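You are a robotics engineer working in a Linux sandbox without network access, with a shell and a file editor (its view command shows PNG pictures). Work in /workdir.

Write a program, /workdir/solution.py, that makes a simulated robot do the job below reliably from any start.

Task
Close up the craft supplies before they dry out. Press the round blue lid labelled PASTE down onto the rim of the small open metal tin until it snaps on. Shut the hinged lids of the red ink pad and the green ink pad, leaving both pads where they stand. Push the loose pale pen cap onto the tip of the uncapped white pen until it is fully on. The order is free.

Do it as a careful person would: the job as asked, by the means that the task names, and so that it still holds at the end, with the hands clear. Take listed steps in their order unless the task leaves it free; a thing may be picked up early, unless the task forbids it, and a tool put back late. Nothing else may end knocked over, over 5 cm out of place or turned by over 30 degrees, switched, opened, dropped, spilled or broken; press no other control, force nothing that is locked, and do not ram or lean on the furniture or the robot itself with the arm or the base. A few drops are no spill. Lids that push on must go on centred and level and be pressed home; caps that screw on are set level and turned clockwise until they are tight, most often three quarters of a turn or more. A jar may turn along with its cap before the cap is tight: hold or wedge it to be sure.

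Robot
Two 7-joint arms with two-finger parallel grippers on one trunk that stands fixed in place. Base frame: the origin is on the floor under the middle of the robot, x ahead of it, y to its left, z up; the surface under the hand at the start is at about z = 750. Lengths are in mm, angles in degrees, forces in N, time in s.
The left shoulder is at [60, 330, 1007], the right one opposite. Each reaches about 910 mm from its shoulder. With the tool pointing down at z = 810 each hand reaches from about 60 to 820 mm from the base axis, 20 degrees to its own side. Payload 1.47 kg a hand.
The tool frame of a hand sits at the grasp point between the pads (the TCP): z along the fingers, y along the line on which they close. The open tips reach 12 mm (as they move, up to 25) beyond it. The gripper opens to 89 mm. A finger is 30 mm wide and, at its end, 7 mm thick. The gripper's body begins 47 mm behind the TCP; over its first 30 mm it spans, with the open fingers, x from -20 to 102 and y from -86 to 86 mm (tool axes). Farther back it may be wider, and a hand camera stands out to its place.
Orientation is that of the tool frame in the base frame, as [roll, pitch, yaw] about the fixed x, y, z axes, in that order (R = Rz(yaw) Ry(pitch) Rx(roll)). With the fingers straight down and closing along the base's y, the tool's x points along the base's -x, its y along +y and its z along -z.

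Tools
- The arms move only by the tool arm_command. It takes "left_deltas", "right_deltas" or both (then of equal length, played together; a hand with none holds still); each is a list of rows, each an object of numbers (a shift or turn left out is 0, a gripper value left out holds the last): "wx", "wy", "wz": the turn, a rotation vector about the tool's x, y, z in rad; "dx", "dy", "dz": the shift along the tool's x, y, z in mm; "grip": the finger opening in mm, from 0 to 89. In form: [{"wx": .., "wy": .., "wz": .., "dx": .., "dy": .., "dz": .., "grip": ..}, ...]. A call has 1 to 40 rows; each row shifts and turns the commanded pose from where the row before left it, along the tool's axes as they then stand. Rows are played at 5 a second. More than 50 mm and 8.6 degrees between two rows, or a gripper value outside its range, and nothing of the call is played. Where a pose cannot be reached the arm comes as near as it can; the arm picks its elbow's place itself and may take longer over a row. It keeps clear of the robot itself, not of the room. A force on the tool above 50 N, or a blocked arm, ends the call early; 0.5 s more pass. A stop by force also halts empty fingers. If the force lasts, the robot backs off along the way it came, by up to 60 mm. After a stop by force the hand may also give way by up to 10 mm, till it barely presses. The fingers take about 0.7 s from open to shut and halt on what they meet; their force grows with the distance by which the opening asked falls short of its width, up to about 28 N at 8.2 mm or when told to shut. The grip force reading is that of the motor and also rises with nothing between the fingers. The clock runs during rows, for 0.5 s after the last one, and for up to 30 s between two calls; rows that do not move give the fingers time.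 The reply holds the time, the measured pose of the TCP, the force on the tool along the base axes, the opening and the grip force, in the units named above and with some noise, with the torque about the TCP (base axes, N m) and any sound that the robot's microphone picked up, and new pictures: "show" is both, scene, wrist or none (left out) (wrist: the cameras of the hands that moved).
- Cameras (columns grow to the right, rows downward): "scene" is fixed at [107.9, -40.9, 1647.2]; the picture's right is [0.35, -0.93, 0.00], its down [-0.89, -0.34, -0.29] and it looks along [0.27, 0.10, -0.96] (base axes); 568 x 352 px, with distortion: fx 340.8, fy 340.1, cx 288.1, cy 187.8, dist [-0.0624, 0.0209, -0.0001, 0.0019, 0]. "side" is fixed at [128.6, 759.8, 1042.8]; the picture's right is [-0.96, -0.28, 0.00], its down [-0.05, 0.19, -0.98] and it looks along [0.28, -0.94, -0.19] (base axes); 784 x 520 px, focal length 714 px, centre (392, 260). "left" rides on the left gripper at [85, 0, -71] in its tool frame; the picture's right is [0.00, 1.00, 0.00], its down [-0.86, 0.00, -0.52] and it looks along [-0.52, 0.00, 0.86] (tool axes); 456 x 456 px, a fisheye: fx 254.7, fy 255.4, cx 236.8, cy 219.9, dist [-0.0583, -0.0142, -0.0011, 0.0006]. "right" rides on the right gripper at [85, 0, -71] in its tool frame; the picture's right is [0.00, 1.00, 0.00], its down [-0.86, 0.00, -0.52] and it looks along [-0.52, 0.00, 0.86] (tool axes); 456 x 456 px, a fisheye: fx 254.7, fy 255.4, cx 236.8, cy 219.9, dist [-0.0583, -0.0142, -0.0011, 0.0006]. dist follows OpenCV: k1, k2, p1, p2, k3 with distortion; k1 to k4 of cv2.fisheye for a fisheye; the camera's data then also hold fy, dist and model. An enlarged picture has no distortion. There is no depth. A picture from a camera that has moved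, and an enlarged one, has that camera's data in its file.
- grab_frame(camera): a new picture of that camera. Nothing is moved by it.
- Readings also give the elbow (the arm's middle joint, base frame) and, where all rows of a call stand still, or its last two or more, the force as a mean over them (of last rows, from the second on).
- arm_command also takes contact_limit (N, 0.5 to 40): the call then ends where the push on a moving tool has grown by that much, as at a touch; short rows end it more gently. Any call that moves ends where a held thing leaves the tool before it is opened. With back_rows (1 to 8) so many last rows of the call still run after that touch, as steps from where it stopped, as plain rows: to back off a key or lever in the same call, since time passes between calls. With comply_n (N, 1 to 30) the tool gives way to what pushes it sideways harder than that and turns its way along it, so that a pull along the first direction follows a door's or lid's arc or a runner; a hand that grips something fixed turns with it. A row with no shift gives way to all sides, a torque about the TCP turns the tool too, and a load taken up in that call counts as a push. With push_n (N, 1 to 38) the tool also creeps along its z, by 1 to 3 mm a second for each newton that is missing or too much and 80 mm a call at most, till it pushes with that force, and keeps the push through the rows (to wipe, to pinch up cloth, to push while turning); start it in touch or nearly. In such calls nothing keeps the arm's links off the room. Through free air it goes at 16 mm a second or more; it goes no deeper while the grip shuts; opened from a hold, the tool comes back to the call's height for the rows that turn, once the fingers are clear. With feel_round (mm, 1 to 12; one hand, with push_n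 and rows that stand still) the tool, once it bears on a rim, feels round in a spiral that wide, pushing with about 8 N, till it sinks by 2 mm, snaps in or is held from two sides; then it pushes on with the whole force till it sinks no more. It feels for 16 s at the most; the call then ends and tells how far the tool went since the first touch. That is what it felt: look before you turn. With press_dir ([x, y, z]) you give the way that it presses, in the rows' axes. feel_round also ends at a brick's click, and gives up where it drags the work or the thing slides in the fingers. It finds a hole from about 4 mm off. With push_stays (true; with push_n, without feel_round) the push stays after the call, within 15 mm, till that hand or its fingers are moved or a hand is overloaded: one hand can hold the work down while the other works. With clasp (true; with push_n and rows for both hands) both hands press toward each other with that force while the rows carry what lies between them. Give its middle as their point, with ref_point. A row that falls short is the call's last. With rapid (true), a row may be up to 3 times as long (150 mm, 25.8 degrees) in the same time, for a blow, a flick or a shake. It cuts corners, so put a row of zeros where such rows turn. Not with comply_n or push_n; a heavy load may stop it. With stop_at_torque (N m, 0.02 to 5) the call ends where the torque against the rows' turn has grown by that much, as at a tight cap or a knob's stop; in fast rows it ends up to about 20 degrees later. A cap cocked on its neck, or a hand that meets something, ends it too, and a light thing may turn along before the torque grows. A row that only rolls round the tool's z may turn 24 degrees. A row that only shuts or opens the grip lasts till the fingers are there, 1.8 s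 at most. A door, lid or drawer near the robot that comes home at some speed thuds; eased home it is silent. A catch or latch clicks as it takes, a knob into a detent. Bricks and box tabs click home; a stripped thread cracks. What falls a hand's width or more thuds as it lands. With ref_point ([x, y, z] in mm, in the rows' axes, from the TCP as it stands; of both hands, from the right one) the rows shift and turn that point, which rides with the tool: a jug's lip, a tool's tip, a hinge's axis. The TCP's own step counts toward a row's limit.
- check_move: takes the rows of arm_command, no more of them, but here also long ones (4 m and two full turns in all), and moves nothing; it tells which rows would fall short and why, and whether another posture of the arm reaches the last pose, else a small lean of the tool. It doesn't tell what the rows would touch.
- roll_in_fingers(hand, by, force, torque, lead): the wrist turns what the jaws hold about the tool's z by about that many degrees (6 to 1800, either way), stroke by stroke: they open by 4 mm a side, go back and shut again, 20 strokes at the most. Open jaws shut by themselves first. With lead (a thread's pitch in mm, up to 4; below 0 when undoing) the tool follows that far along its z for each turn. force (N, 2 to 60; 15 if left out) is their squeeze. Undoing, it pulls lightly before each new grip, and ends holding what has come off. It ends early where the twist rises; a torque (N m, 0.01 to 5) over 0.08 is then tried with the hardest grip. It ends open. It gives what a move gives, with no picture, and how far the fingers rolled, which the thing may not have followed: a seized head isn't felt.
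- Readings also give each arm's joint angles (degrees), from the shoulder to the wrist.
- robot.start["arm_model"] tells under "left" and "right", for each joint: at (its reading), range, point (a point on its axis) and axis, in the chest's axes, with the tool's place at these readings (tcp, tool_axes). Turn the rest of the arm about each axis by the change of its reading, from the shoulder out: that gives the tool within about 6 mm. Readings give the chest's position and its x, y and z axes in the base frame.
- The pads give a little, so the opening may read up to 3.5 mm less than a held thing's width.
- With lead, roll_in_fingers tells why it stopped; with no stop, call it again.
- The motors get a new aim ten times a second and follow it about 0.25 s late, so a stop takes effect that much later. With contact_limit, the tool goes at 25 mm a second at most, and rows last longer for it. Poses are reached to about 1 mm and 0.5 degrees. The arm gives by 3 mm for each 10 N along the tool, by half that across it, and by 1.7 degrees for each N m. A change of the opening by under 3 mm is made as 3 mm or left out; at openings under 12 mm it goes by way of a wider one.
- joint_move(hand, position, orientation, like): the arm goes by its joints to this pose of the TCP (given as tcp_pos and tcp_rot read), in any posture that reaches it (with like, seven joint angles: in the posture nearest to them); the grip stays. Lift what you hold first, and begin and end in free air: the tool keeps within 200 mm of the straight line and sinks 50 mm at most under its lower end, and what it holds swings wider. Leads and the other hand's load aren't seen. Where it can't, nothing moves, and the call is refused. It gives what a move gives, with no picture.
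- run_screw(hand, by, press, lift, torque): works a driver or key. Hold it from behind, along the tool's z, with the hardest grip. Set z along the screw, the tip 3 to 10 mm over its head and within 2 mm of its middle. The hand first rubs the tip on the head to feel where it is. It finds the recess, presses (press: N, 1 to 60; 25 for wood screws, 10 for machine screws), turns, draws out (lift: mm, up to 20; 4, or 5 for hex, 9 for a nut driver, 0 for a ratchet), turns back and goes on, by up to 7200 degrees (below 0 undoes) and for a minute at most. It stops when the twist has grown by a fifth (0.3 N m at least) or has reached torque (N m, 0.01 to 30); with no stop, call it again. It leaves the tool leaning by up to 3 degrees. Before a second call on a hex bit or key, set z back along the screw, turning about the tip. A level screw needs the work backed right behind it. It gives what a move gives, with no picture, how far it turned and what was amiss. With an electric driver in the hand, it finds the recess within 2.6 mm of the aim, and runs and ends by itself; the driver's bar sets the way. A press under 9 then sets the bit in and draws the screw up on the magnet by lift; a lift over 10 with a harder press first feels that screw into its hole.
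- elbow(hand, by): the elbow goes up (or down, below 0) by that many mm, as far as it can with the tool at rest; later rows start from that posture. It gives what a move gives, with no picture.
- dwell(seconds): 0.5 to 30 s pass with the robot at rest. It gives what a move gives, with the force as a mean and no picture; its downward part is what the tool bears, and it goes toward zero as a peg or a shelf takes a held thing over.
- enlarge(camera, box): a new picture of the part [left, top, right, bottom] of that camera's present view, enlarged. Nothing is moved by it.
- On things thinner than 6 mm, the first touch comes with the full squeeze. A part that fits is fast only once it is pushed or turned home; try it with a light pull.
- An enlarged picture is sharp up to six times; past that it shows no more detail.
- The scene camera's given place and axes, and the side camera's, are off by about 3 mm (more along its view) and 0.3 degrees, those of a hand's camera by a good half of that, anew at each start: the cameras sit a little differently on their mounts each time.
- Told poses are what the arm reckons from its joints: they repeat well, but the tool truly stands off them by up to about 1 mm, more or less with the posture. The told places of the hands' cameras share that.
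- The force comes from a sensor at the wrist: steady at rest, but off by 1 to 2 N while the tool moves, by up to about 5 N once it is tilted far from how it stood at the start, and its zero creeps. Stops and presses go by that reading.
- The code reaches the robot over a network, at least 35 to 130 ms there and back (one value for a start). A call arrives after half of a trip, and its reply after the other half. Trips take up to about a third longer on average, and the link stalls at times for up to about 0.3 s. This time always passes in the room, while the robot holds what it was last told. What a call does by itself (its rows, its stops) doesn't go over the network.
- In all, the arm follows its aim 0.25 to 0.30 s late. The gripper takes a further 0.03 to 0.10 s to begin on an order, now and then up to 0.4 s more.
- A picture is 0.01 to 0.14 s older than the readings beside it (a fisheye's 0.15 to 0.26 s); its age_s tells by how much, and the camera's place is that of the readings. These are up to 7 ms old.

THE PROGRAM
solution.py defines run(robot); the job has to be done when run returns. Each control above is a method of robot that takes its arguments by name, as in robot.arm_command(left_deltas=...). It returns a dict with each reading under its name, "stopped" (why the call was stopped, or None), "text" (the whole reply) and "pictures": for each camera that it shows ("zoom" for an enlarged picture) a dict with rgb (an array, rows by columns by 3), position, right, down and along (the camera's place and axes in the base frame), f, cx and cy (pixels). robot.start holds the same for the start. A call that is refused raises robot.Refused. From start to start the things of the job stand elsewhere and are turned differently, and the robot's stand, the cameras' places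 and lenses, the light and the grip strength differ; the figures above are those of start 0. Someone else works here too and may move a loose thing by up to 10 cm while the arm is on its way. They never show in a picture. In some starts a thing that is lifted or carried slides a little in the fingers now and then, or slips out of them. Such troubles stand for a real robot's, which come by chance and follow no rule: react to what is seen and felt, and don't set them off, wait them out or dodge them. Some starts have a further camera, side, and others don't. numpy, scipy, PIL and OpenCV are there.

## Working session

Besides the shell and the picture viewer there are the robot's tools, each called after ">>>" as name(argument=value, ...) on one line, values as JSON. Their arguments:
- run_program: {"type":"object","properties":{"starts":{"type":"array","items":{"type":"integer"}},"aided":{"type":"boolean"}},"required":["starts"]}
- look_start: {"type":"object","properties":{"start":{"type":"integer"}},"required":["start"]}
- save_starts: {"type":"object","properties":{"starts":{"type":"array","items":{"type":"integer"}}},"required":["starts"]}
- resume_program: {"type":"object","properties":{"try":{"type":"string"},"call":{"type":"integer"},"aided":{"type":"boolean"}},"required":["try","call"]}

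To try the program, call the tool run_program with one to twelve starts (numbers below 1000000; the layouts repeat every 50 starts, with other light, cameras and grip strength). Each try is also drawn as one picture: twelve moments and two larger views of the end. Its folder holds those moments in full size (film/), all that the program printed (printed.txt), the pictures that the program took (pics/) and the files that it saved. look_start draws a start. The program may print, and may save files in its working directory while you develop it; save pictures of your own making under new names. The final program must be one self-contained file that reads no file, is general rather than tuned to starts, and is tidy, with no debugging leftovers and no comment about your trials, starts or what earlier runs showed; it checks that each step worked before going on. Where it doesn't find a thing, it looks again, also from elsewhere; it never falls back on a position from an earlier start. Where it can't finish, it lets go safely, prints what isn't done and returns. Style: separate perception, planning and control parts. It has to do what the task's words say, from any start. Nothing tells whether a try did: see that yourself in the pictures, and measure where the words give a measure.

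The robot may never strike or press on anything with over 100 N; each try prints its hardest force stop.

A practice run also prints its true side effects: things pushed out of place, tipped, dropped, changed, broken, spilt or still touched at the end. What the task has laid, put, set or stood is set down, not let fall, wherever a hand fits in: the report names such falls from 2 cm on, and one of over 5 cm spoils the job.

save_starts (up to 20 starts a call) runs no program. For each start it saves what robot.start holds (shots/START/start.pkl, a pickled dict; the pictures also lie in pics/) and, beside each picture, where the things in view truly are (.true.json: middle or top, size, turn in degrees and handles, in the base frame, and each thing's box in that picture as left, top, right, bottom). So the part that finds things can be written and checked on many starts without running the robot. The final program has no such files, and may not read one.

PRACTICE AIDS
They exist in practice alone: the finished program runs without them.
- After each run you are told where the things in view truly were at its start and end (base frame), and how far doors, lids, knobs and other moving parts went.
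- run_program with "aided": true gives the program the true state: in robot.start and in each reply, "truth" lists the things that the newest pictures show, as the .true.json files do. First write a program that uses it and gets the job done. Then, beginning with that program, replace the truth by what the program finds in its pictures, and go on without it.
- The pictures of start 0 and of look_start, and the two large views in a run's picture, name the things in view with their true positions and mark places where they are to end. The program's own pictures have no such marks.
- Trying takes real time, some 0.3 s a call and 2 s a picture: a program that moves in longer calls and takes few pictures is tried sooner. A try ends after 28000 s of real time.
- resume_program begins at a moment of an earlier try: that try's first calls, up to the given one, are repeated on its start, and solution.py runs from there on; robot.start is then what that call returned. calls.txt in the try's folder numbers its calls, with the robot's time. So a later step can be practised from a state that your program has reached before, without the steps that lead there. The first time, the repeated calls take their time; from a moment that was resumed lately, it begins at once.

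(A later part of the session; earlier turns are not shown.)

```bash
cd /workdir && cat src/a_head.py src/b_perception.py | head -n 520
```

```text
"""Close the paste tin, shut both ink pads and cap the pen.

Lengths are in mm, angles in degrees and forces in N, all in the base frame unless
said otherwise.  A hand's "yaw" is the heading from its camera toward its fingers.
"""
import re
from dataclasses import dataclass, replace
from functools import lru_cache

import cv2
import numpy as np
from scipy import ndimage, optimize
from scipy.spatial.transform import Rotation

# The robot
TABLE = 750.0
SIDE = {"left": 1, "right": -1}
CAMERA_MOUNT = np.array([85.0, 0.0, -71.0])
CAMERA_AXES = np.array([[0, 1, 0], [-0.8559, 0, -0.5171], [-0.5171, 0, 0.8559]]).T
OPEN = 89.0

# The things
PADS = ("red pad", "green pad")
PAD_DEPTH, PAD_WIDTH, PAD_HINGE_HEIGHT, PAD_LID_THICKNESS = 60.0, 84.0, 9.0, 7.5
TIN_RADIUS, TIN_HEIGHT = 30.0, 22.0
LID_RADIUS, LID_HEIGHT = 34.0, 9.0
PEN_HALF, CAP_HALF = 67.0, 25.0
PEN_RING = 59.0                         # from the dark ring near the pen's tail to its middle
CAP_NECK, CAP_HOME = 16.0, 44.0         # overlap where the pen's neck enters the cap, and at the snap

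UP = np.array([0.0, 0.0, 1.0])


@dataclass(frozen=True)
class Place:
    """Where a thing was seen.

    The yaw points to a pad's hinge, the pen's tip or the cap's mouth.
    """
    centre: np.ndarray
    yaw: float = 0.0
    score: float = 0.0
    opening: float = 0.0                # pads: angle of the hinged lid
    normal: tuple = (0.0, 0.0, 1.0)     # tin lid: its axis
    overlap: float = 0.0                # pen: how far the cap is over its tip

    def along(self, distance):
        return self.centre + distance * heading(self.yaw)


def heading(yaw):
    return np.array([np.cos(np.radians(yaw)), np.sin(np.radians(yaw)), 0.0])


def bearing(vector):
    return float(np.degrees(np.arctan2(vector[1], vector[0])))


def wrap(angle):
    return (angle + 180.0) % 360.0 - 180.0


def at_height(point, z):
    return np.array([point[0], point[1], z], float)


def gap(a, b):
    """Distance between two points as seen from above."""
    return float(np.hypot(a[0] - b[0], a[1] - b[1]))


def turn(*degrees):
    """Rotation matrix of a rotation vector."""
    return Rotation.from_rotvec(np.radians(degrees)).as_matrix()


def tool_down(yaw):
    return turn(0, 0, yaw) @ np.diag([-1.0, 1.0, -1.0])


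def tip_reach(opening):
    """How far the finger tips stand beyond the TCP: they swing on links."""
    return np.sqrt(52.3 ** 2 - (opening / 2 - 10) ** 2) - 27.3


# --------------------------------------------------------------------------------------
# Perception
# --------------------------------------------------------------------------------------

COLOUR = {"red pad": 0, "green pad": 1, "lid": 2}       # the strongest channel
HUE = {"red pad": 355, "green pad": 145, "lid": 212}
SEEN_AT = {"red pad": 13.0, "green pad": 13.0, "lid": 7.0, "tin": TIN_HEIGHT,
           "pen": 4.5, "cap": 5.0}      # height of the outline over the table
PROFILE = {                             # half outlines: (along the axis, radius)
    "pen": ((-66.5, 0), (-66.3, 2), (-65, 3.7), (-62, 4.4), (23.5, 4.4), (23.6, 4), (51, 4),
            (63.5, 1.3), (63.6, 0)),
    "cap": ((-25, 0), (-25, 3.2), (-23.5, 4.2), (-19, 4.8), (25, 4.8), (25.1, 0)),
    "tin": tuple((29 * np.cos(a), 29 * np.sin(a)) for a in np.linspace(np.pi, 0, 60)),
}
FINGER_EDGES = (                        # silhouette of a finger; y counts from its pad
    ((15, 3.5, 10.3), (15, 6.5, 10.3)), ((-10, 1.05, 12), (10, 1.05, 12)),
    ((-15, 0.35, -15), (-15, 0.35, 7)), ((15, 7.8, 9), (15, 7.8, 3)))


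class View:
    """An enlarged picture of a hand camera, with the table's colour scaled to one."""

    def __init__(self, picture, position, axes, mount, opening):
        rgb = picture["rgb"].astype(np.float32) + 4
        grey = rgb.mean(axis=2)
        self.rgb = rgb / np.median(rgb[grey >= np.median(grey)], axis=0)
        self.grey = self.rgb.mean(axis=2)
        self.origin = position + axes @ mount
        self.axes = axes @ CAMERA_AXES
        self.focal = picture["f"]
        self.middle = np.array([picture["cx"], picture["cy"]]) - 0.5
        rows, columns = (np.indices(grey.shape) - self.middle[::-1, None, None]) / self.focal
        tips = (np.array([15, 0, tip_reach(opening)]) - mount) @ CAMERA_AXES
        between_fingers = (np.abs(columns) < (opening / 2 - 5) / 125) & (rows < 0.55)
        self.clear = (rows < tips[1] / tips[2] - 0.015) | between_fingers

    def project(self, points):
        local = (points - self.origin) @ self.axes
        return self.middle + self.focal * local[..., :2] / np.maximum(local[..., 2:], 1.0)

    def tint(self, name):
        """How much a thing's colour channel outweighs the other two, where the hue is its own."""
        own, total = self.rgb[..., COLOUR[name]], self.rgb.sum(axis=2)
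        off_hue = np.abs(wrap(cv2.cvtColor(self.rgb, cv2.COLOR_RGB2HSV)[..., 0] - HUE[name]))
        return (3 * own - total) / (own + total) * np.clip((45 - off_hue) / 15, 0, 1)

    def from_above(self, image, points, step):
        """Resample an image on a level grid; also tell where the table is in sight."""
        pixels = self.project(points).astype(np.float32)
        depth = max((points.mean(axis=(0, 1)) - self.origin) @ self.axes[:, 2], 50.0)
        blur = 0.4 * step * self.focal / depth
        if blur > 0.5:
            image = cv2.GaussianBlur(image, (0, 0), blur)
        seen = cv2.remap(self.clear.astype(np.uint8), pixels, None, cv2.INTER_NEAREST) > 0
        return cv2.remap(image, pixels, None, cv2.INTER_LINEAR,
                         borderMode=cv2.BORDER_REPLICATE), seen


def level_grid(centre, yaw, half_length, half_width, step):
    """Points of a level grid whose columns run along the yaw."""
    along, across = (step * np.arange(-int(h / step), int(h / step) + 1)
                     for h in (half_length, half_width))
    return centre + along[None, :, None] * heading(yaw) + across[:, None, None] * heading(yaw + 90)


def correlate(image, kernel):
    return cv2.filter2D(image.astype(np.float32), -1, kernel.astype(np.float32),
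                        borderType=cv2.BORDER_CONSTANT)


def is_vivid(logs):
    """Where a picture is too dark or too colourful for the table or a pale thing."""
    return (logs.std(axis=2) > 0.15) | (logs.mean(axis=2) < -0.9)


def peak(values):
    return np.unravel_index(np.argmax(values), values.shape)


def fit_edges(image, outline, guess, reaches):
    """Fit a model to the steps where the image falls across its outline.

    outline(parameters) gives pixels and their outward normals.  Returns the parameters
    and the share of the outline that lies on such a step.
    """
    for reach in reaches:
        pixels, normals = outline(guess)
        offsets = np.arange(-reach, reach + 0.1, 0.25)
        probes = pixels[:, None] + offsets[None, :, None] * normals[:, None]
        profiles = ndimage.map_coordinates(image, [probes[..., 1], probes[..., 0]],
                                           order=1, mode="nearest")
        falls = -4 * ndimage.gaussian_filter1d(profiles, 4, axis=1, order=1)
        edges = pixels + offsets[falls.argmax(axis=1), None] * normals
        fit = optimize.least_squares(lambda p: ((outline(p)[0] - edges) * normals).sum(axis=1),
                                     guess, loss="cauchy", f_scale=max(0.7, reach / 5))
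        guess = fit.x
    return guess, float(np.mean((np.abs(fit.fun) < 1.5) & (falls.max(axis=1) > 0.025)))


def normals_of(pixels, ahead):
    tangents = ahead - pixels
    return tangents[:, ::-1] * (1, -1) / np.linalg.norm(tangents, axis=1, keepdims=True)


def fit_camera_mount(view, opening):
    """The camera's true place on the hand, from a view given in tool axes; or None."""
    points, ahead = [], []
    for side in (-1, 1):
        for start, end in np.array(FINGER_EDGES, float):
            start, end = ((corner + (0, opening / 2, 0)) * (1, side, 1) for corner in (start, end))
            points.append(np.linspace(start, end, 8))
            ahead.append(points[-1] + 0.02 * side * (end - start))
    points, ahead = np.vstack(points), np.vstack(ahead)

    def outline(shift):
        pixels = view.project(points - shift)
        return pixels, normals_of(pixels, view.project(ahead - shift))

    shift, share = fit_edges(-view.grey, outline, np.zeros(3), (14, 6, 3))
    return CAMERA_MOUNT + shift if share > 0.75 and np.linalg.norm(shift) < 9 else None


@lru_cache(maxsize=None)
def outline_distance(profile, step, margin):
    """Signed distance from a thing's outline, on a grid around it."""
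    half = np.array(profile)
    polygon = np.vstack([half, half[::-1] * (1, -1)]).astype(np.float32)
    grid = level_grid(np.zeros(3), 0, *(np.abs(half).max(axis=0) + margin), step)
    return np.array([[-cv2.pointPolygonTest(polygon, (x, y), True) for x, y, _ in row]
                     for row in grid.tolist()], np.float32)


def turned(kernel, yaw):
    size = int(np.hypot(*kernel.shape)) | 1
    middle = (np.array(kernel.shape[::-1]) - 1) / 2
    matrix = cv2.getRotationMatrix2D(tuple(middle), -yaw, 1)
    matrix[:, 2] += size // 2 - middle
    return cv2.warpAffine(kernel.astype(np.float32), matrix, (size, size))


def shade_likeness(view, name, grid, step):
    """The pale pen and cap show on the pale table by the shade around them."""
    logs, seen = view.from_above(np.log(view.rgb), grid, step)
    plain = (seen & ~ndimage.binary_dilation(ndimage.binary_opening(is_vivid(logs), iterations=2), iterations=2))
    weight = plain[..., None] * np.ones(3, np.float32)
    table = cv2.GaussianBlur(logs * weight, (0, 0), 15 / step) / cv2.GaussianBlur(weight + 1e-3, (0, 0), 15 / step)
    detail = (logs - table) * weight
    shade = detail.mean(axis=2)
    energy = shade ** 2 + 4 * detail.var(axis=2) + 0.02 ** 2 + 0.05 * ~plain
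    distance = outline_distance(PROFILE[name], step, 12)
    support = distance < 12
    model = cv2.GaussianBlur(np.where(distance > 0, -np.exp(-distance / 3), np.float32(0.1)), (0, 0), 1 / step)
    model = (model - model[support].mean()) * support
    model /= np.linalg.norm(model)
    yaws = np.arange(0.0, 180, 4 if name == "pen" else 10)
    maps = [correlate(shade, turned(model, yaw)) / np.sqrt(correlate(energy, turned(support, yaw)).clip(1e-3))
            for yaw in yaws]
    return np.max(maps, axis=0) * seen, yaws[np.argmax(maps, axis=0)]


def rim_likeness(view, name, grid, step):
    """The tin shows as an even, pale disc with an edge all round."""
    logs, seen = view.from_above(np.log(view.rgb), grid, step)
    shade = logs.mean(axis=2)
    down, right = np.gradient(cv2.GaussianBlur(shade, (0, 0), 0.5) - cv2.GaussianBlur(shade, (0, 0), 2.5))
    slope = (right + 1j * down) * seen
    edges = slope ** 2 / (np.abs(slope) ** 2 + 0.02 ** 2)       # squared, so that the sign doesn't count
    offsets = level_grid(np.zeros(3), 0, 34, 34, step) @ (1, 1j, 0)
    rim = np.exp(-(np.abs(offsets) - 29.3) ** 2 + 2j * np.angle(offsets))
    disc = np.abs(offsets) < 22
    likeness = (correlate(edges.real, rim.real) + correlate(edges.imag, rim.imag)) / np.abs(rim).sum()
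    flaws = correlate(np.abs(edges) + is_vivid(logs) + 0.5 * ~seen, disc / disc.sum())
    return likeness - flaws, np.zeros(seen.shape)


def coloured_likeness(view, name, grid, step):
    """The lid and the pads show as patches of one colour with none of it around."""
    tint, seen = view.from_above(view.tint(name), grid, step)
    radius = np.linalg.norm(level_grid(np.zeros(3), 0, 64, 64, step), axis=2)
    inner, outer = ((radius > 24) & (radius < 33), (radius > 42) & (radius < 50)) if name == "lid" \
        else (radius < 30, (radius > 54) & (radius < 64))
    likeness = correlate((tint > 0.11) & seen, inner / inner.sum() - outer / outer.sum())
    return likeness * seen, np.zeros(seen.shape)


def spot(view, name, around, half):
    """The likeliest places of a thing within a square, best first."""
    step = 1.5
    grid = level_grid(around, 0, half + 80, half + 80, step)
    cue = coloured_likeness if name in COLOUR else rim_likeness if name == "tin" else shade_likeness
    likeness, yaws = cue(view, name, grid, step)
    likeness[np.abs(grid - around)[..., :2].max(axis=2) > half] = 0
    places = []
    while len(places) < 3 and likeness.max() > 0.3:
        best = peak(likeness)
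        places.append(Place(grid[best], float(yaws[best]), float(likeness[best])))
        likeness[np.linalg.norm(grid - grid[best], axis=2) < 40] = 0
    return places


def match_outline(view, profile, guess, yaws, slack):
    """Slide and turn the outline of a pale thing onto the fine edges of a close view."""
    step = 0.25
    distance = outline_distance(profile, step, 1.0)
    weight = np.exp(-(distance / 0.3) ** 2)
    outward = np.dstack(np.gradient(distance, step))
    model = (-outward * weight[..., None] / weight.sum()).astype(np.float32)
    half_length, half_width = np.array(distance.shape[::-1]) // 2 * step + slack
    logs, best = np.log(view.grey), None
    for yaw in yaws:
        grid = level_grid(guess.centre, yaw, half_length, half_width, step)
        image, seen = view.from_above(logs, grid, step)
        fine = cv2.GaussianBlur(image, (0, 0), 0.3 / step) - 0.6 * cv2.GaussianBlur(image, (0, 0), 1.2 / step)
        slope = np.dstack(np.gradient(fine, step)) * seen[..., None]
        slope /= np.sqrt((slope ** 2).sum(axis=2, keepdims=True) + 0.04 ** 2)
        scores = cv2.matchTemplate(slope.astype(np.float32), model, cv2.TM_CCORR)
        row, column = peak(scores)
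        if best is None or scores[row, column] > best.score:
            best = Place(grid[row + len(model) // 2, column + model.shape[1] // 2],
                         float(wrap(yaw)), float(scores[row, column]))
    return best


def lies_free(view, name, place):
    """Whether a pale thing is in sight with bare table around it, unlike the edge of something else."""
    distance = outline_distance(PROFILE[name], 1.0, 12)
    grid = level_grid(place.centre, place.yaw, *(np.array(distance.shape[::-1]) // 2), 1.0)
    logs, seen = view.from_above(np.log(view.rgb), grid, 1.0)
    return (is_vivid(logs) | ~seen)[distance < 12].mean() < 0.15


def measure_pen(view, guess, capped_yaw=None):
    """The bare pen or, given the way it last pointed, the pen with or without its cap."""
    near = np.arange(-4, 4.1, 1)
    found = match_outline(view, PROFILE["pen"], guess, guess.yaw + np.r_[near, near + 180], 16)
    found = match_outline(view, PROFILE["pen"], found, found.yaw + near / 5, 2)
    if capped_yaw is not None and found.score > 0.4:
        yaw = wrap(found.yaw + 180 * (abs(wrap(found.yaw - capped_yaw)) > 90))
        capped = measure_overlap(view, replace(found, yaw=yaw))
        if capped:
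            return capped
    return found if found.score > 0.5 else None


def measure_overlap(view, pen):
    """The pen with its cap over the tip, or None if it is bare.

    A dark ring marks the pen's tail, and its cream colour ends at the grey cap's mouth.
    """
    step = 0.25
    grid = level_grid(at_height(pen.centre, TABLE + 8), pen.yaw, 120, 2, step)
    logs = view.from_above(np.log(view.rgb), grid, step)[0].mean(axis=0)
    along = (grid[0] - pen.centre) @ heading(pen.yaw)
    shade = logs.mean(axis=1)
    warmth = ndimage.uniform_filter1d(logs[:, 0] - logs[:, 2], 16)
    dip = (np.minimum(np.roll(shade, 6), np.roll(shade, -6)) - shade) * (np.abs(along + 65) < 35)
    middle = along[dip.argmax()] + PEN_RING
    overlaps = PEN_HALF - (along - middle)
    cooling = (np.roll(warmth, 10) - np.roll(warmth, -10)) * (overlaps > 0) * (overlaps < CAP_HOME + 4)
    overlap = overlaps[cooling.argmax()]
    if dip.max() < 0.08 or cooling.max() < 0.018 or overlap < 10:
        return None
    return replace(pen, centre=pen.along(middle), overlap=float(overlap))


def measure_cap(view, guess):
    """The cap; which end is its mouth shows by the dark bore in the end that faces the camera."""
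    away = guess.yaw + 180 * (heading(guess.yaw) @ (guess.centre - view.origin) < 0)
    near = np.arange(-9, 9.1, 1)
    found = match_outline(view, PROFILE["cap"], guess, away + near, 8)
    face = np.array([(0, 0), (2, 0), (-2, 0), (0, 2), (0, -2)]) @ [heading(found.yaw + 90), UP]
    ends = np.array([found.along(-CAP_HALF + shift) + face for shift in np.arange(-3, 3.1, 0.5)])
    pixels = view.project(ends)
    darkest = ndimage.map_coordinates(view.grey, [pixels[..., 1], pixels[..., 0]], order=1,
                                      mode="nearest").mean(axis=1).min()
    if darkest < 0.5:
        found = replace(found, yaw=wrap(found.yaw + 180))
    return found if found.score > 0.5 else None


def circle(count=90):
    angles = np.linspace(0, 2 * np.pi, count, endpoint=False)
    return np.stack([np.cos(angles), np.sin(angles), 0 * angles], axis=1)


def measure_tin(view, guess):
    """The tin, by the thin rim at which its smooth paste ends."""
    guess, ring = match_outline(view, PROFILE["tin"], guess, [0], 6), circle()
    outside = cv2.fillConvexPoly(np.ones(view.grey.shape, np.uint8),
                                 view.project(guess.centre + 25 * ring).astype(np.int32), 0)
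    nearest = ndimage.distance_transform_edt(outside, return_distances=False, return_indices=True)
    paste = cv2.GaussianBlur(view.grey, (0, 0), 2)[tuple(nearest)]
    image = -np.minimum(np.abs(np.log(view.grey / paste)), 0.25) * 2

    def outline(shift):
        pixels = view.project(guess.centre + (*shift[:2], 0) + (28.8 + shift[2]) * ring)
        return pixels, normals_of(pixels, np.roll(pixels, 1, axis=0))

    shift, share = fit_edges(image, outline, np.zeros(3), (5, 3))
    found = Place(guess.centre + (*shift[:2], 0), 0.0, share)
    return found if share > 0.55 and abs(shift[2]) < 1.2 else None


def measure_lid(view, guess):
    """The middle of the lid's top and its axis, from its blue patch.

    The lid's wall belongs to that patch only where it isn't seen at a grazing angle.
    """
    ring = circle()
    rays = view.origin - guess.centre - LID_RADIUS * ring
    wall_seen = (rays * ring).sum(axis=1) > 0.35 * np.linalg.norm(rays, axis=1)
    edge = np.where(wall_seen[:, None], LID_RADIUS * ring - LID_HEIGHT * UP,
                    (LID_RADIUS - 0.2) * ring - 0.9 * UP)
    ahead = edge + 0.1 * np.cross(ring, UP)

    def outline(pose):
        tilt = turn(*pose[3:], 0).T if len(pose) > 3 else np.eye(3)
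        pixels = view.project(pose[:3] + edge @ tilt)
        return pixels, normals_of(pixels, view.project(pose[:3] + ahead @ tilt))

    blue = view.tint("lid")
    pose, _ = fit_edges(blue, outline, guess.centre, (45, 20))
    pose, share = fit_edges(blue, outline, np.r_[pose, 0, 0], (20, 8, 3))
    return Place(pose[:3], 0.0, share, normal=turn(*pose[3:], 0)[:, 2]) if share > 0.6 else None


def box_corners(low, high):
    return np.array([(x, y, z) for x in (low[0], high[0]) for y in (low[1], high[1])
                     for z in (low[2], high[2])], float)


def draw_pad(view, pose, shape):
    """Paint a pad as the view would show it at half size: 1 case, 2 felt, 3 label."""
    x, y, yaw, opening = pose
    depth, width = PAD_DEPTH / 2, PAD_WIDTH / 2
    hinge = np.array([depth, 0, PAD_HINGE_HEIGHT])
    swing, spin = turn(0, opening, 0), turn(0, 0, yaw)
    lid = box_corners((-PAD_DEPTH, -width, 0), (0, width, PAD_LID_THICKNESS))
    parts = [box_corners((-depth, -width, 0), (depth, width, PAD_HINGE_HEIGHT)),
             box_corners((-23, -35, PAD_HINGE_HEIGHT), (23, 35, SEEN_AT["red pad"])),
             hinge + lid @ swing.T]
    if ((view.origin - (x, y, TABLE)) @ spin - hinge) @ swing[:, 2] > PAD_LID_THICKNESS:
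        parts.append(parts[2][1::2])
    canvas = np.zeros(shape, np.uint8)
    for corners, paint in zip(parts, (1, 2, 1, 3)):
        pixels = (view.project(corners @ spin.T + (x, y, TABLE)) - 0.5) / 2
        cv2.fillConvexPoly(canvas, cv2.convexHull((pixels * 16).astype(np.int32)), paint, shift=4)
    return canvas


def measure_pad(view, name, guess):
    """A pad's place and the angle of its lid, by painting a pad over the picture."""
    tint = view.tint(name)
    felt, label = np.clip((tint - 0.1) / 0.15, 0, 1), np.clip((tint - 0.03) / 0.08, 0, 1)
    case = np.clip((0.55 - view.grey) / 0.15, 0, 1) * (1 - felt)
    worth = np.dstack([0 * case, 2 * case - 1, 2 * felt - 1, 1.9 * label - 1]) * view.clear[..., None]
    worth = cv2.resize(worth, None, fx=0.5, fy=0.5, interpolation=cv2.INTER_AREA)

    def gain(pose):
        canvas = draw_pad(view, pose, worth.shape[:2])
        return np.take_along_axis(worth, canvas[..., None], axis=2).sum()

    def climb(pose, sizes):
        best = gain(pose)
        for size in sizes:
            moves = np.vstack([np.diag([1.0, 1, 1, 3]), -np.diag([1.0, 1, 1, 3])]) * size
            while True:
                tries = [np.r_[p[:3], np.clip(p[3], 0, 130)] for p in pose + moves]
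                gains = [gain(p) for p in tries]
                if max(gains) <= best:
                    break
                pose, best = tries[int(np.argmax(gains))], max(gains)
        return best, pose

    rough = [climb(np.array([*guess.centre[:2], yaw, opening]), (6,))
             for yaw in range(0, 360, 45) for opening in (0, 90)]
    rough.sort(key=lambda fit: -fit[0])
    best, pose = max((climb(pose, (3, 1, 0.4)) for _, pose in rough[:4]), key=lambda fit: fit[0])
    share = best / max(np.count_nonzero(draw_pad(view, pose, worth.shape[:2])), 1)
    found = Place(at_height(pose, guess.centre[2]), wrap(pose[2]), share, opening=pose[3])
    return found if share > 0.45 else None


def measure(view, name, expected, capped_yaw=None):
    """The exact place of a thing that a close view shows near where it is expected, or None."""
    for guess in spot(view, name, expected, 45)[:2]:
        if name in PADS:
            found = measure_pad(view, name, guess)
        elif name == "pen":
            found = measure_pen(view, guess, capped_yaw)
        else:
            found = {"lid": measure_lid, "tin": measure_tin, "cap": measure_cap}[name](view, guess)
        if found and (name not in ("pen", "cap") or lies_free(view, name, found)):
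            return found
    return None


def find_clutter(view, grid, step):
    """Where the table isn't bare: edges, colours and dark patches; and where it is in sight."""
    logs, seen = view.from_above(np.log(view.rgb), grid, step)
    logs = cv2.GaussianBlur(logs, (0, 0), 0.7)
    shade = logs.mean(axis=2)
    bend = np.abs(cv2.GaussianBlur(shade, (0, 0), 3.5 / step) - shade)
    return (bend > 0.022) | (logs.std(axis=2) > 0.07) | (shade < -0.75), seen
```

```bash
cd /workdir && cat src/c_planning.py
```

```text
# --------------------------------------------------------------------------------------
# Planning
# --------------------------------------------------------------------------------------

MAP_STEP = 2.0
MAP = level_grid(np.array([500.0, 0.0, TABLE]), 0, 350, 460, MAP_STEP)
CLUTTER_HEIGHT = 25.0
BODY = {                                # the loose things: half length, radius, height
    "tin": (0, LID_RADIUS, TIN_HEIGHT + 5), "lid": (0, LID_RADIUS, LID_HEIGHT),
    "pen": (PEN_HALF, 5, 10), "cap": (CAP_HALF - 5, 7, 12)}
CLOSE_LOOK = {                          # camera height, its lean, half length, half width
    "red pad": (240, 3, 75, 75), "green pad": (240, 3, 75, 75), "tin": (170, 12, 55, 55),
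    "lid": (170, 22, 55, 55), "cap": (165, 27, 42, 35), "pen": (215, 18, 92, 35)}
WIDE_LOOK = (380, 18, 180, 180)
SURVEY_TILES = [(x, y) for y in (-250, 0, 250) for x in (360, 600)]
TRAVEL_HEIGHT = 930.0
CAP_HOLD = 33.0                         # from the cap's mouth to the TCP that holds it
CAP_LIP = np.array([-CAP_HOLD, 0.0, 26.0])      # the lower lip of its mouth, in tool axes
CAP_DIP = 13.0                          # how steeply its mouth points down to take the pen's neck
BACKSTOP = PEN_HALF + 15.0              # from the pen's middle to the TCP that backs it


def shoulder(hand):
    return np.array([60.0, 330.0 * SIDE[hand], 1007.0])


def other(hand):
    return "left" if hand == "right" else "right"


def wrist_roll(hand, point, yaw):
    """The last joint's angle with the tool down and the elbow up."""
    return wrap(SIDE[hand] * (yaw - bearing(point - shoulder(hand))) - 180)


def posture(hand, point, yaw):
    """Joint angles near those of the elbow-up posture for a downward pose."""
    radius = gap(point, shoulder(hand))
    bends = [np.interp(radius, (300, 500, 700), angles)
             for angles in ((-32, 8, 60), (152, 114, 35), (60, 58, 88))]
    return [-SIDE[hand] * bearing(point - shoulder(hand)), bends[0], 0.0, bends[1], 0.0, bends[2],
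            np.clip(wrist_roll(hand, point, yaw), -170, 170)]


def strain(hand, point, yaw=None):
    """How awkward a downward pose is for an arm; infinite where it is out of reach."""
    radius = gap(point, shoulder(hand))
    stretch = np.hypot(radius - 76, point[2] - 760)
    across = -SIDE[hand] * point[1]
    if stretch > 643 or radius < 240 or across > 220:
        return np.inf
    roll = 0 if yaw is None else abs(wrist_roll(hand, point, yaw))
    return (stretch / 50 + max(0, stretch - 580) / 2 + max(0, 340 - radius) / 2
            + max(0, across - 140) / 4 + roll / 20 + max(0, roll - 140) / 2)


def overhead(hand, point):
    """The point of the travelling height from which a hand comes down to a point."""
    offset = at_height(point - shoulder(hand), 0)
    radius = np.linalg.norm(offset)
    return at_height(shoulder(hand) + offset * np.clip(radius, 300, 640) / radius,
                     max(point[2], TRAVEL_HEIGHT))


def look_position(point, yaw, look):
    height, lean = look[:2]
    camera = point + height * (UP - np.tan(np.radians(lean)) * heading(yaw))
    return camera - tool_down(yaw) @ CAMERA_MOUNT


def easiest_look(point, look, hands=tuple(SIDE), yaws=range(-180, 180, 30)):
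    """The hand and yaw that look at a point with the least strain, or None."""
    cost, hand, yaw = min((strain(hand, look_position(point, yaw, look), yaw), hand, yaw)
                          for hand in hands for yaw in yaws)
    return (hand, yaw) if np.isfinite(cost) else None


def easiest_hand(*points):
    """The hand that reaches all these points on the table with the least strain, or None."""
    cost, hand = min((sum(strain(hand, at_height(point, TABLE + 45)) for point in points), hand)
                     for hand in SIDE)
    return hand if np.isfinite(cost) else None


def off_line(points, start, end):
    """Distances of points from a line piece, as seen from above."""
    line, offsets = (end - start)[:2], (points - start)[..., :2]
    share = np.clip(offsets @ line / max(line @ line, 1e-6), 0, 1)
    return np.linalg.norm(offsets - share[..., None] * line, axis=-1)


def covers(name, place, points, margin=0.0):
    half, radius, _ = BODY[name]
    extra = 2 * CAP_HALF - place.overlap if place.overlap else 0
    return off_line(points, place.along(-half), place.along(half + extra)) < radius + margin


@lru_cache(maxsize=None)
def footprint(*boxes):
    """Points that fill some boxes, each given as (from, to, half width) along a yaw."""
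    return np.array([(along, across) for start, end, half in boxes
                     for along in np.linspace(start, end, int((end - start) / 7) + 2)
                     for across in np.linspace(-half, half, int(half / 3.5) + 1)])


class Layout:
    """What stands where on the table, as a map of heights."""

    def __init__(self, clutter, places):
        self.heights = clutter * CLUTTER_HEIGHT
        for name, place in places.items():
            self.heights = np.maximum(self.heights, covers(name, place, MAP) * BODY[name][2])
        self.room = ndimage.distance_transform_edt(self.heights == 0) * MAP_STEP

    def clearance(self, centre, yaw, boxes):
        points = centre + footprint(*boxes) @ [heading(yaw), heading(yaw + 90)]
        cells = ((points - MAP[0, 0]) / MAP_STEP).round().astype(int)
        return self.room[cells[:, 1].clip(0, len(MAP) - 1), cells[:, 0].clip(0, MAP.shape[1] - 1)].min()

    def highest(self, start, end, radius):
        return self.heights[off_line(MAP, start, end) < radius].max(initial=0.0)


def lid_grip_yaw(layout, hand, centre, look):
    """The yaw at which the open fingers have most room beside the lid and the arm is at ease."""
    def cost(yaw):
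        room = layout.clearance(centre, yaw + 90, ((-60, -42, 15), (42, 60, 15)))
        return (4 * max(0, 14 - room) + strain(hand, at_height(centre, TABLE + 45), yaw)
                + min(strain(hand, look_position(centre, yaw, look), yaw), 500) / 2)

    return min(range(-180, 180, 10), key=cost)


def capping_hand(pen):
    """The hand on the side to which the pen points brings the cap."""
    return "left" if heading(pen.yaw)[1] > 0 else "right"


def cap_axes(pen, dip):
    """Tool axes that point the held cap's mouth at the pen, and downward by the dip."""
    return tool_down(pen.yaw + 180) @ turn(0, dip, 0)


def suits_capping(layout, pen, margin, slant):
    """Whether both hands can work on the pen where it lies.

    The pen has to point sideways by the slant at least, or one arm is in the other's way.
    """
    worker = capping_hand(pen)
    start = PEN_HALF + 6 + CAP_HOLD
    hands = ((-BACKSTOP - 24, -PEN_HALF, 13), (-PEN_HALF, 40, 4), (40, start + 17, 21))
    return (abs(heading(pen.yaw)[1]) >= np.sin(np.radians(slant))
            and layout.clearance(pen.centre, pen.yaw, hands) >= margin
            and strain(worker, at_height(pen.along(start), TABLE + 45), pen.yaw + 180) < 60
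            and strain(other(worker), at_height(pen.along(-BACKSTOP), TABLE + 45), pen.yaw) < 60)


def nearest_place(place, turns, suits):
    """The suitable place that takes the least shifting and turning, or None."""
    shifts = level_grid(np.zeros(3), 0, 200, 200, 10).reshape(-1, 3)
    costs = np.linalg.norm(shifts, axis=1)[:, None] + 1.2 * np.abs(turns)[None, :]
    for shift, angle in zip(*np.unravel_index(np.argsort(costs, axis=None), costs.shape)):
        candidate = replace(place, centre=place.centre + shifts[shift], yaw=wrap(place.yaw + turns[angle]))
        if suits(candidate):
            return candidate
    return None


def pen_site(layout, pen, slant):
    """The nearest place at which the pen can be laid down and capped."""
    def suits(site):
        return (suits_capping(layout, site, 12, slant) and easiest_hand(pen.centre, site.centre)
                and layout.clearance(site.centre, site.yaw, ((-15, 15, 24),)) >= 6)

    return nearest_place(pen, np.r_[np.arange(-24, 25, 8), np.arange(-150, 151, 60)], suits)


def free_place(layout, name, place, hands):
    """The nearest bare place for a held thing that the given hands all reach."""
    box = (-36, 36, 58) if name == "lid" else (-BODY[name][0] - 10, BODY[name][0] + 10, 24)

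    def suits(site):
        return (layout.clearance(site.centre, site.yaw, (box,)) >= 6
                and all(strain(hand, at_height(site.centre, TABLE + 45)) < 25 for hand in hands))

    return nearest_place(place, np.array([0]), suits)


def pad_sweep(pad):
    """TCP points that bring the fingers behind a pad's lid and fold it nearly shut."""
    def tcp(behind, above):
        """From the place of the fingers' leading corner, counted from the hinge."""
        return at_height(pad.along(PAD_DEPTH / 2 + behind + 15), TABLE + PAD_HINGE_HEIGHT + above + 24)

    def on_lid(angle, radius=48.0, off=PAD_LID_THICKNESS + 2):
        sine, cosine = np.sin(np.radians(angle)), np.cos(np.radians(angle))
        return off * sine - radius * cosine, off * cosine + radius * sine

    edge = on_lid(pad.opening, PAD_DEPTH)
    angles = [angle for angle in (85, 70, 50, 30, 15) if angle < pad.opening + 20]
    first = (max(edge[0], 0) + 16, 38) if pad.opening > 65 else on_lid(angles[0] + 10)
    return [tcp(first[0], PAD_DEPTH + 20), tcp(*first)] + [tcp(*on_lid(angle)) for angle in angles]


def lid_is_seated(lid, tin, max_tilt):
    """Whether the lid sits level over the tin's rim."""
    return (gap(lid.centre, tin.centre) < 4 and tilt(lid.normal) < max_tilt
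            and TIN_HEIGHT < lid.centre[2] - TABLE < TIN_HEIGHT + LID_HEIGHT - 2.5)


def tilt(normal):
    return float(np.degrees(np.arccos(np.clip(normal[2], -1, 1))))
```

```bash
cd /workdir && cat src/d_control.py
```

```text
# --------------------------------------------------------------------------------------
# Control
# --------------------------------------------------------------------------------------

SHIFT_KEYS, SPIN_KEYS = ("dx", "dy", "dz"), ("wx", "wy", "wz")
OUT_OF_REACH = "out of reach"


def row(shift=(0, 0, 0), spin=(0, 0, 0)):
    return dict(zip(SHIFT_KEYS + SPIN_KEYS, map(float, (*shift, *spin))))


class Setback(Exception):
    """Something went otherwise than planned; the step starts over from a fresh look."""


class Rig:
    """The robot's controls, its latest readings and what it has heard."""

    def __init__(self, robot):
        self.robot = robot
        self.readings = robot.start
        self.sounds = []

    def call(self, control, **arguments):
        try:
            reply = getattr(self.robot, control)(**arguments)
        except self.robot.Refused as refusal:
            raise Setback(f"{control} was refused: {refusal}") from refusal
        if "left_tcp_pos" in reply:
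            self.readings = reply
        self.sounds += re.findall(r"heard: (.*)", reply["text"])
        return reply

    def heard_latch(self):
        return any("snap" in sound or "click" in sound for sound in self.sounds)


class Hand:
    """One arm with its gripper and camera; the aim is the pose that it was last told."""

    def __init__(self, rig, name):
        self.rig = rig
        self.name = name
        self.aim, self.aim_axes = self.position, self.axes
        self.mount = None
        self.holding = None
        self.parked = False

    def reading(self, key):
        return np.array(self.rig.readings[f"{self.name}_{key}"], float)

    @property
    def position(self):
        return self.reading("tcp_pos")

    @property
    def axes(self):
        return Rotation.from_euler("xyz", self.reading("tcp_rot"), degrees=True).as_matrix()

    @property
    def yaw(self):
        return bearing(-self.aim_axes[:, 0])

    @property
    def force(self):
        return self.reading("force")

    @property
    def opening(self):
        return float(self.reading("grip_width"))

    @property
    def clearance(self):
        """Height of the finger tips over the table."""
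        return self.position[2] - tip_reach(self.opening) - TABLE

    def play(self, rows, **options):
        """Play rows and keep track of the aim; returns why they were cut short, or None."""
        self.parked = False
        for first in range(0, len(rows), 40):
            batch, path = rows[first:first + 40], []
            reply = self.rig.call("arm_command", **{f"{self.name}_deltas": batch}, **options)
            for step in batch:
                shift, spin = ([step.get(key, 0.0) for key in keys] for keys in (SHIFT_KEYS, SPIN_KEYS))
                path += list(np.linspace(self.aim, self.aim + self.aim_axes @ shift, 50))
                self.aim, self.aim_axes = path[-1], self.aim_axes @ Rotation.from_rotvec(spin).as_matrix()
            if "on the row's line" in reply["text"] and not any(step.get(key) for step in batch for key in SPIN_KEYS):
                self.aim = min(path, key=lambda point: np.linalg.norm(point - self.position))
                return reply["stopped"]
            if reply["stopped"] or OUT_OF_REACH in reply["text"]:
                self.aim, self.aim_axes = self.position, self.axes
                return reply["stopped"] or OUT_OF_REACH
        return None

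    def go(self, *points, axes=None, step=40.0, **options):
        """Aim through some points, turned to the axes by the first; returns why it stopped, or None."""
        position, present, rows = self.aim, self.aim_axes, []
        spin = Rotation.from_matrix(np.eye(3) if axes is None else present.T @ axes).as_rotvec()
        for point in points:
            count = int(max(np.linalg.norm(point - position) / step, np.degrees(np.linalg.norm(spin)) / 8)) + 1
            for _ in range(count):
                rows.append(row(present.T @ (point - position) / count, spin / count))
                present = present @ Rotation.from_rotvec(spin / count).as_matrix()
            position, spin = point, np.zeros(3)
        return self.play(rows + [row()], **options)

    def move(self, *points, **options):
        """Go through some points in free air and come to rest at the last."""
        stopped = self.go(*points, **options)
        if stopped or np.linalg.norm(self.position - points[-1]) > 5:
            self.aim = self.position
            raise Setback(f"the {self.name} hand didn't get through: {stopped or 'it fell short'}")

    def shift(self, vector, step=10.0, **options):
        return self.go(self.aim + vector, step=step, **options)

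    def pivot(self, point, axes, shift=0.0):
        """Turn to the axes about a point of the tool, which meanwhile shifts."""
        return self.go(self.aim + (self.aim_axes - axes) @ point + shift, axes=axes, step=2)

    def rise(self, z, step=30.0):
        for _ in range(3):
            if self.aim[2] > z - 2 or not self.go(at_height(self.aim, z), step=step):
                return

    def grip(self, opening):
        if abs(self.opening - opening) > 1.5:
            self.play([{"grip": float(opening)}])

    def turn_to(self, yaw, step=20.0):
        """Roll to a yaw on the spot, the way round that the wrist allows."""
        roll = self.reading("joint angles")[6]
        angle = min(wrap(yaw - self.yaw) + np.array([0, 360, -360]),
                    key=lambda a: abs(a) + 100 * max(0, abs(roll + SIDE[self.name] * a) - 185))
        count = int(abs(angle) / step) + 1
        if abs(angle) > 6 and self.play([row(spin=(0, 0, -np.radians(angle) / count))] * count + [row()]):
            raise Setback(f"the {self.name} hand was stopped while turning")

    def swing(self, point, yaw):
        """Go by the joints to a downward pose, with the elbow up."""
        axes, self.parked = tool_down(yaw), False
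        reply = self.rig.call("joint_move", hand=self.name, position=point.tolist(),
                              orientation=Rotation.from_matrix(axes).as_euler("xyz", degrees=True).tolist(),
                              like=[float(angle) for angle in posture(self.name, point, yaw)])
        if reply["stopped"] or np.linalg.norm(self.position - point) > 5:
            self.aim, self.aim_axes = self.position, self.axes
            raise Setback(f"the {self.name} arm didn't get through: {reply['stopped'] or 'it fell short'}")
        self.aim, self.aim_axes = point, axes

    def travel(self, point, yaw):
        """Bring the empty hand to a downward pose, high over the things if it is far."""
        if gap(point, self.aim) > 120 or abs(wrap(yaw - self.yaw)) > 25:
            self.lift_clear()
            self.swing(overhead(self.name, point), yaw)
            if np.allclose(self.aim, point):
                return
        else:
            self.rise(min(point[2], TABLE + 110))
        self.move(at_height(point, max(point[2], min(self.aim[2], TABLE + 100))), point, axes=tool_down(yaw))

    def lift_clear(self):
        """Rise to the travelling height, and away from the other hand if that is near."""
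        if self.aim[2] < TRAVEL_HEIGHT - 5:
            self.rise(TABLE + 100)
            apart = at_height(self.aim - self.rig.readings[f"{other(self.name)}_tcp_pos"], 0)
            self.move(overhead(self.name, self.aim + apart * max(0, 220 / np.linalg.norm(apart) - 1)), step=45)

    def park(self):
        if not self.parked:
            self.travel(np.array([380.0, 400.0 * SIDE[self.name], 960.0]), 180 + 20 * SIDE[self.name])
            self.parked = True

    def touch_down(self, expected):
        """Sink until something bears the tool; returns the TCP's height there, or None."""
        free = self.force
        for z, step, limit in [(expected + 7, 5.0, 4.0)] + 3 * [(expected - 6, 1.2, 2.5)]:
            if self.aim[2] > z + 1 and self.go(at_height(self.aim, z), step=step, contact_limit=limit):
                touch = self.position[2]
                self.shift(-1.5 * UP)
                if (self.force - free)[2] > 1 or self.position[2] > touch - 0.4:
                    return touch
        return None

    def press(self, free):
        """From a touch, press harder step by step until a latch is heard; returns the push.

        The hand gives way sideways, so that the thing isn't dragged, and ends clear of it.
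        """
        start = self.aim
        for _ in range(40):
            load, latched = self.force - free, self.rig.heard_latch()
            if load[2] > 41 or self.position[2] < start[2] - 25:
                break
            if self.shift(0.4 * at_height(load, 0) - 1.5 * UP) or latched:
                break
        push = (self.force - free)[2]
        self.go(start + 2 * UP, start + 12 * UP, step=5)
        return push

    def picture(self, points):
        """An enlarged picture of the hand's camera that holds these points, given in tool axes."""
        lens = self.rig.robot.start["pictures"][self.name]
        rays = (points - CAMERA_MOUNT) @ CAMERA_AXES
        rays[:, 2] = np.maximum(rays[:, 2], 1.0)
        matrix = np.array([[lens["f"], 0, lens["cx"]], [0, lens["fy"], lens["cy"]], [0, 0, 1]])
        pixels = cv2.fisheye.distortPoints((rays[:, :2] / rays[:, 2:])[:, None], matrix,
                                           np.array(lens["dist"], float))[:, 0]
        pixels = pixels.clip(0, np.array(lens["rgb"].shape[1::-1]) - 1)
        box = [int(value) for value in (*pixels.min(axis=0), *pixels.max(axis=0))]
        return self.rig.call("enlarge", camera=self.name, box=box)["pictures"]["zoom"]

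    def calibrate(self):
        """Find where the camera sits from its picture of the open fingers."""
        if self.mount is None and self.opening > OPEN - 2:
            picture = self.picture(np.array([(20, 60, 15), (20, -60, 15), (-20, 0, -25)], float))
            view = View(picture, np.zeros(3), np.eye(3), CAMERA_MOUNT, self.opening)
            self.mount = fit_camera_mount(view, self.opening)

    def view(self, centre, half_length, half_width):
        """A view of the surroundings of a point from where the hand stands."""
        self.calibrate()
        spread = np.array([(half_length, 0, 0), (-half_length, 0, 0), (0, half_width, 0), (0, -half_width, 0)])
        picture = self.picture((centre - self.position) @ self.axes + spread)
        mount = CAMERA_MOUNT if self.mount is None else self.mount
        return View(picture, self.position, self.axes, mount, self.opening)


class Capper:
    """One hand slides the cap along the table onto the pen, whose tail rests against the other."""

    def __init__(self, worker, helper, pen):
        self.worker, self.helper, self.pen = worker, helper, pen
        self.ahead = -heading(pen.yaw)
        self.free = helper.force
        self.neck = CAP_NECK
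        self.crowded = False

    @property
    def load(self):
        return (self.helper.force - self.free) @ self.ahead

    @property
    def overlap(self):
        lip = self.worker.position + self.worker.axes @ CAP_LIP
        return PEN_HALF + BACKSTOP - (self.helper.position - lip) @ self.ahead

    def check(self, stopped):
        self.crowded = stopped == OUT_OF_REACH
        if stopped or self.worker.opening < 5:
            raise Setback(f"the cap couldn't be pushed on: {stopped or 'it has left the fingers'}")

    def advance(self, step, load, overlap):
        """Push on step by step until the load or the overlap is reached, or the cap snaps."""
        while self.load < load and self.overlap < overlap and not self.worker.rig.heard_latch():
            self.check(self.worker.shift(step * self.ahead, step=2))

    def thread(self):
        """Get the pen's neck into the cap's mouth, which is barely wider.

        In the dipped cap the pen hangs by its tip, centred and a little too high.
        Its neck slips in as the cap is levelled under a light push.
        """
        for _ in range(5):
            self.check(self.worker.pivot(CAP_LIP, cap_axes(self.pen, CAP_DIP)))
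            self.advance(3, 1.5, CAP_NECK - 5)
            self.advance(1.5, 1.5, CAP_NECK + 14)
            self.neck = self.overlap
            if not CAP_NECK - 9 < self.neck < CAP_NECK + 14:
                raise Setback("the pen's tip has missed the cap's mouth")
            self.check(self.worker.pivot(CAP_LIP, cap_axes(self.pen, 0), 3 * self.ahead))
            self.advance(2, 4.5, self.neck + 5)
            if self.overlap > self.neck + 4:
                return
            self.check(self.worker.shift(-(self.load + 3) * self.ahead, step=3))
        raise Setback("the pen's neck doesn't enter the cap")

    def push_home(self):
        """Push until the cap snaps, and a little beyond; returns the push."""
        self.advance(3, 36, self.neck + CAP_HOME - CAP_NECK + 12)
        if self.worker.rig.heard_latch():
            self.worker.shift(2 * self.ahead)
        return self.load

    def relax(self):
        """Take the push off, so that nothing springs when the fingers open."""
        ends = (self.worker.position, self.helper.position + 6 * self.ahead)
        for hand, end in zip((self.worker, self.helper), ends):
            hand.go(at_height(end, hand.aim[2]), step=4)


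class Eyes:
    """Keeps track of where the things are, and moves the hands to look for them."""

    def __init__(self, hands):
        self.hands = hands
        self.places = {}
        self.leads = {name: [] for name in SEEN_AT}
        self.clutter = np.ones(MAP.shape[:2], bool)
        self.capped_yaw = None

    def take(self, hand):
        """A hand to work with, the other one being out of its way."""
        self.hands[other(hand)].park()
        return self.hands[hand]

    def look(self, point, look, *viewpoint):
        """A view of a point, if possible by one of the given hands at one of the given yaws; or None."""
        choice = easiest_look(point, look, *viewpoint) or easiest_look(point, look)
        if choice is None:
            return None
        hand = self.take(choice[0])
        hand.travel(look_position(point, choice[1], look), choice[1])
        hand.grip(OPEN)
        return hand.view(point, *look[2:])

    def survey(self, names, aside=False):
        """Look over the whole table for some things, and map what else lies on it."""
        nearest, leads = np.full(MAP.shape[:2], np.inf), {name: [] for name in names}
        for x, y in SURVEY_TILES:
            hand = "left" if y > 0 or (y == 0 and aside) else "right"
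            tile = np.array([x - 30.0 * aside, y, TABLE])
            view = self.look(tile, WIDE_LOOK, [hand], [-90 * SIDE[hand] if aside else 180])
            for name in names:
                leads[name] += spot(view, name, tile + SEEN_AT[name] * UP, 190)
            clutter, seen = find_clutter(view, MAP, MAP_STEP)
            distance = np.where(seen, off_line(MAP, tile, tile), np.inf)
            self.clutter = np.where(distance < nearest, clutter, self.clutter)
            nearest = np.minimum(nearest, distance)
        for name in sorted(names, key=lambda name: name == "cap"):
            self.leads[name] = self.ranked(name, leads[name])
            if self.leads[name] and name not in self.places:
                self.note(name, self.leads[name].pop(0))
        for name, place in self.places.items():
            self.note(name, place)

    def ranked(self, name, leads):
        """The best few distinct leads that are in reach."""
        kept = []
        for lead in sorted(leads, key=lambda lead: -lead.score):
            if (easiest_hand(lead.centre) and not self.is_the_pen(name, lead)
                    and all(gap(lead.centre, better.centre) > 30 for better in kept)):
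                kept.append(lead)
        return kept[:3]

    def is_the_pen(self, name, place):
        """Whether what looks like the cap is a stretch of the pen's barrel."""
        return name == "cap" and "pen" in self.places and covers("pen", self.places["pen"], place.centre, 3)

    def note(self, name, place):
        self.places[name] = place
        if name in BODY:
            self.clutter &= ~covers(name, place, MAP, 26 if name == "tin" else 16)

    def layout(self, *without):
        return Layout(self.clutter, {name: place for name, place in self.places.items()
                                     if name in BODY and name not in without})

    def guesses(self, name):
        """Where to look for a thing: where it was, then around there, then everywhere."""
        if name in self.places:
            last = self.places[name]
            yield last
            around = at_height(last.centre, TABLE + SEEN_AT[name])
            view = self.look(around, WIDE_LOOK)
            if view:
                yield from self.ranked(name, spot(view, name, around, 170))[:2]
        yield from self.leads[name]
        for aside in (False, True):
            self.survey([name], aside)
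            yield from [self.places[name]] * (name in self.places) + self.leads[name]

    def locate(self, name, viewpoint=lambda place: ()):
        """Find a thing and measure it from close by.

        viewpoint(place) gives the hands and yaws from which a thing there is to be seen.
        """
        for guess in self.guesses(name):
            for _ in range(4):
                middle = guess.along(CAP_HALF - guess.overlap / 2) if guess.overlap else guess.centre
                view = self.look(middle, CLOSE_LOOK[name], *viewpoint(guess))
                found = view and measure(view, name, middle, self.capped_yaw)
                if not found or self.is_the_pen(name, found):
                    break
                self.note(name, found)
                swung = name in ("pen", "cap") and abs(wrap(found.yaw - guess.yaw)) > 20
                if gap(found.centre, guess.centre) < 20 and not swung:
                    return found
                guess = found
        raise Setback(f"the {name} wasn't found")
```

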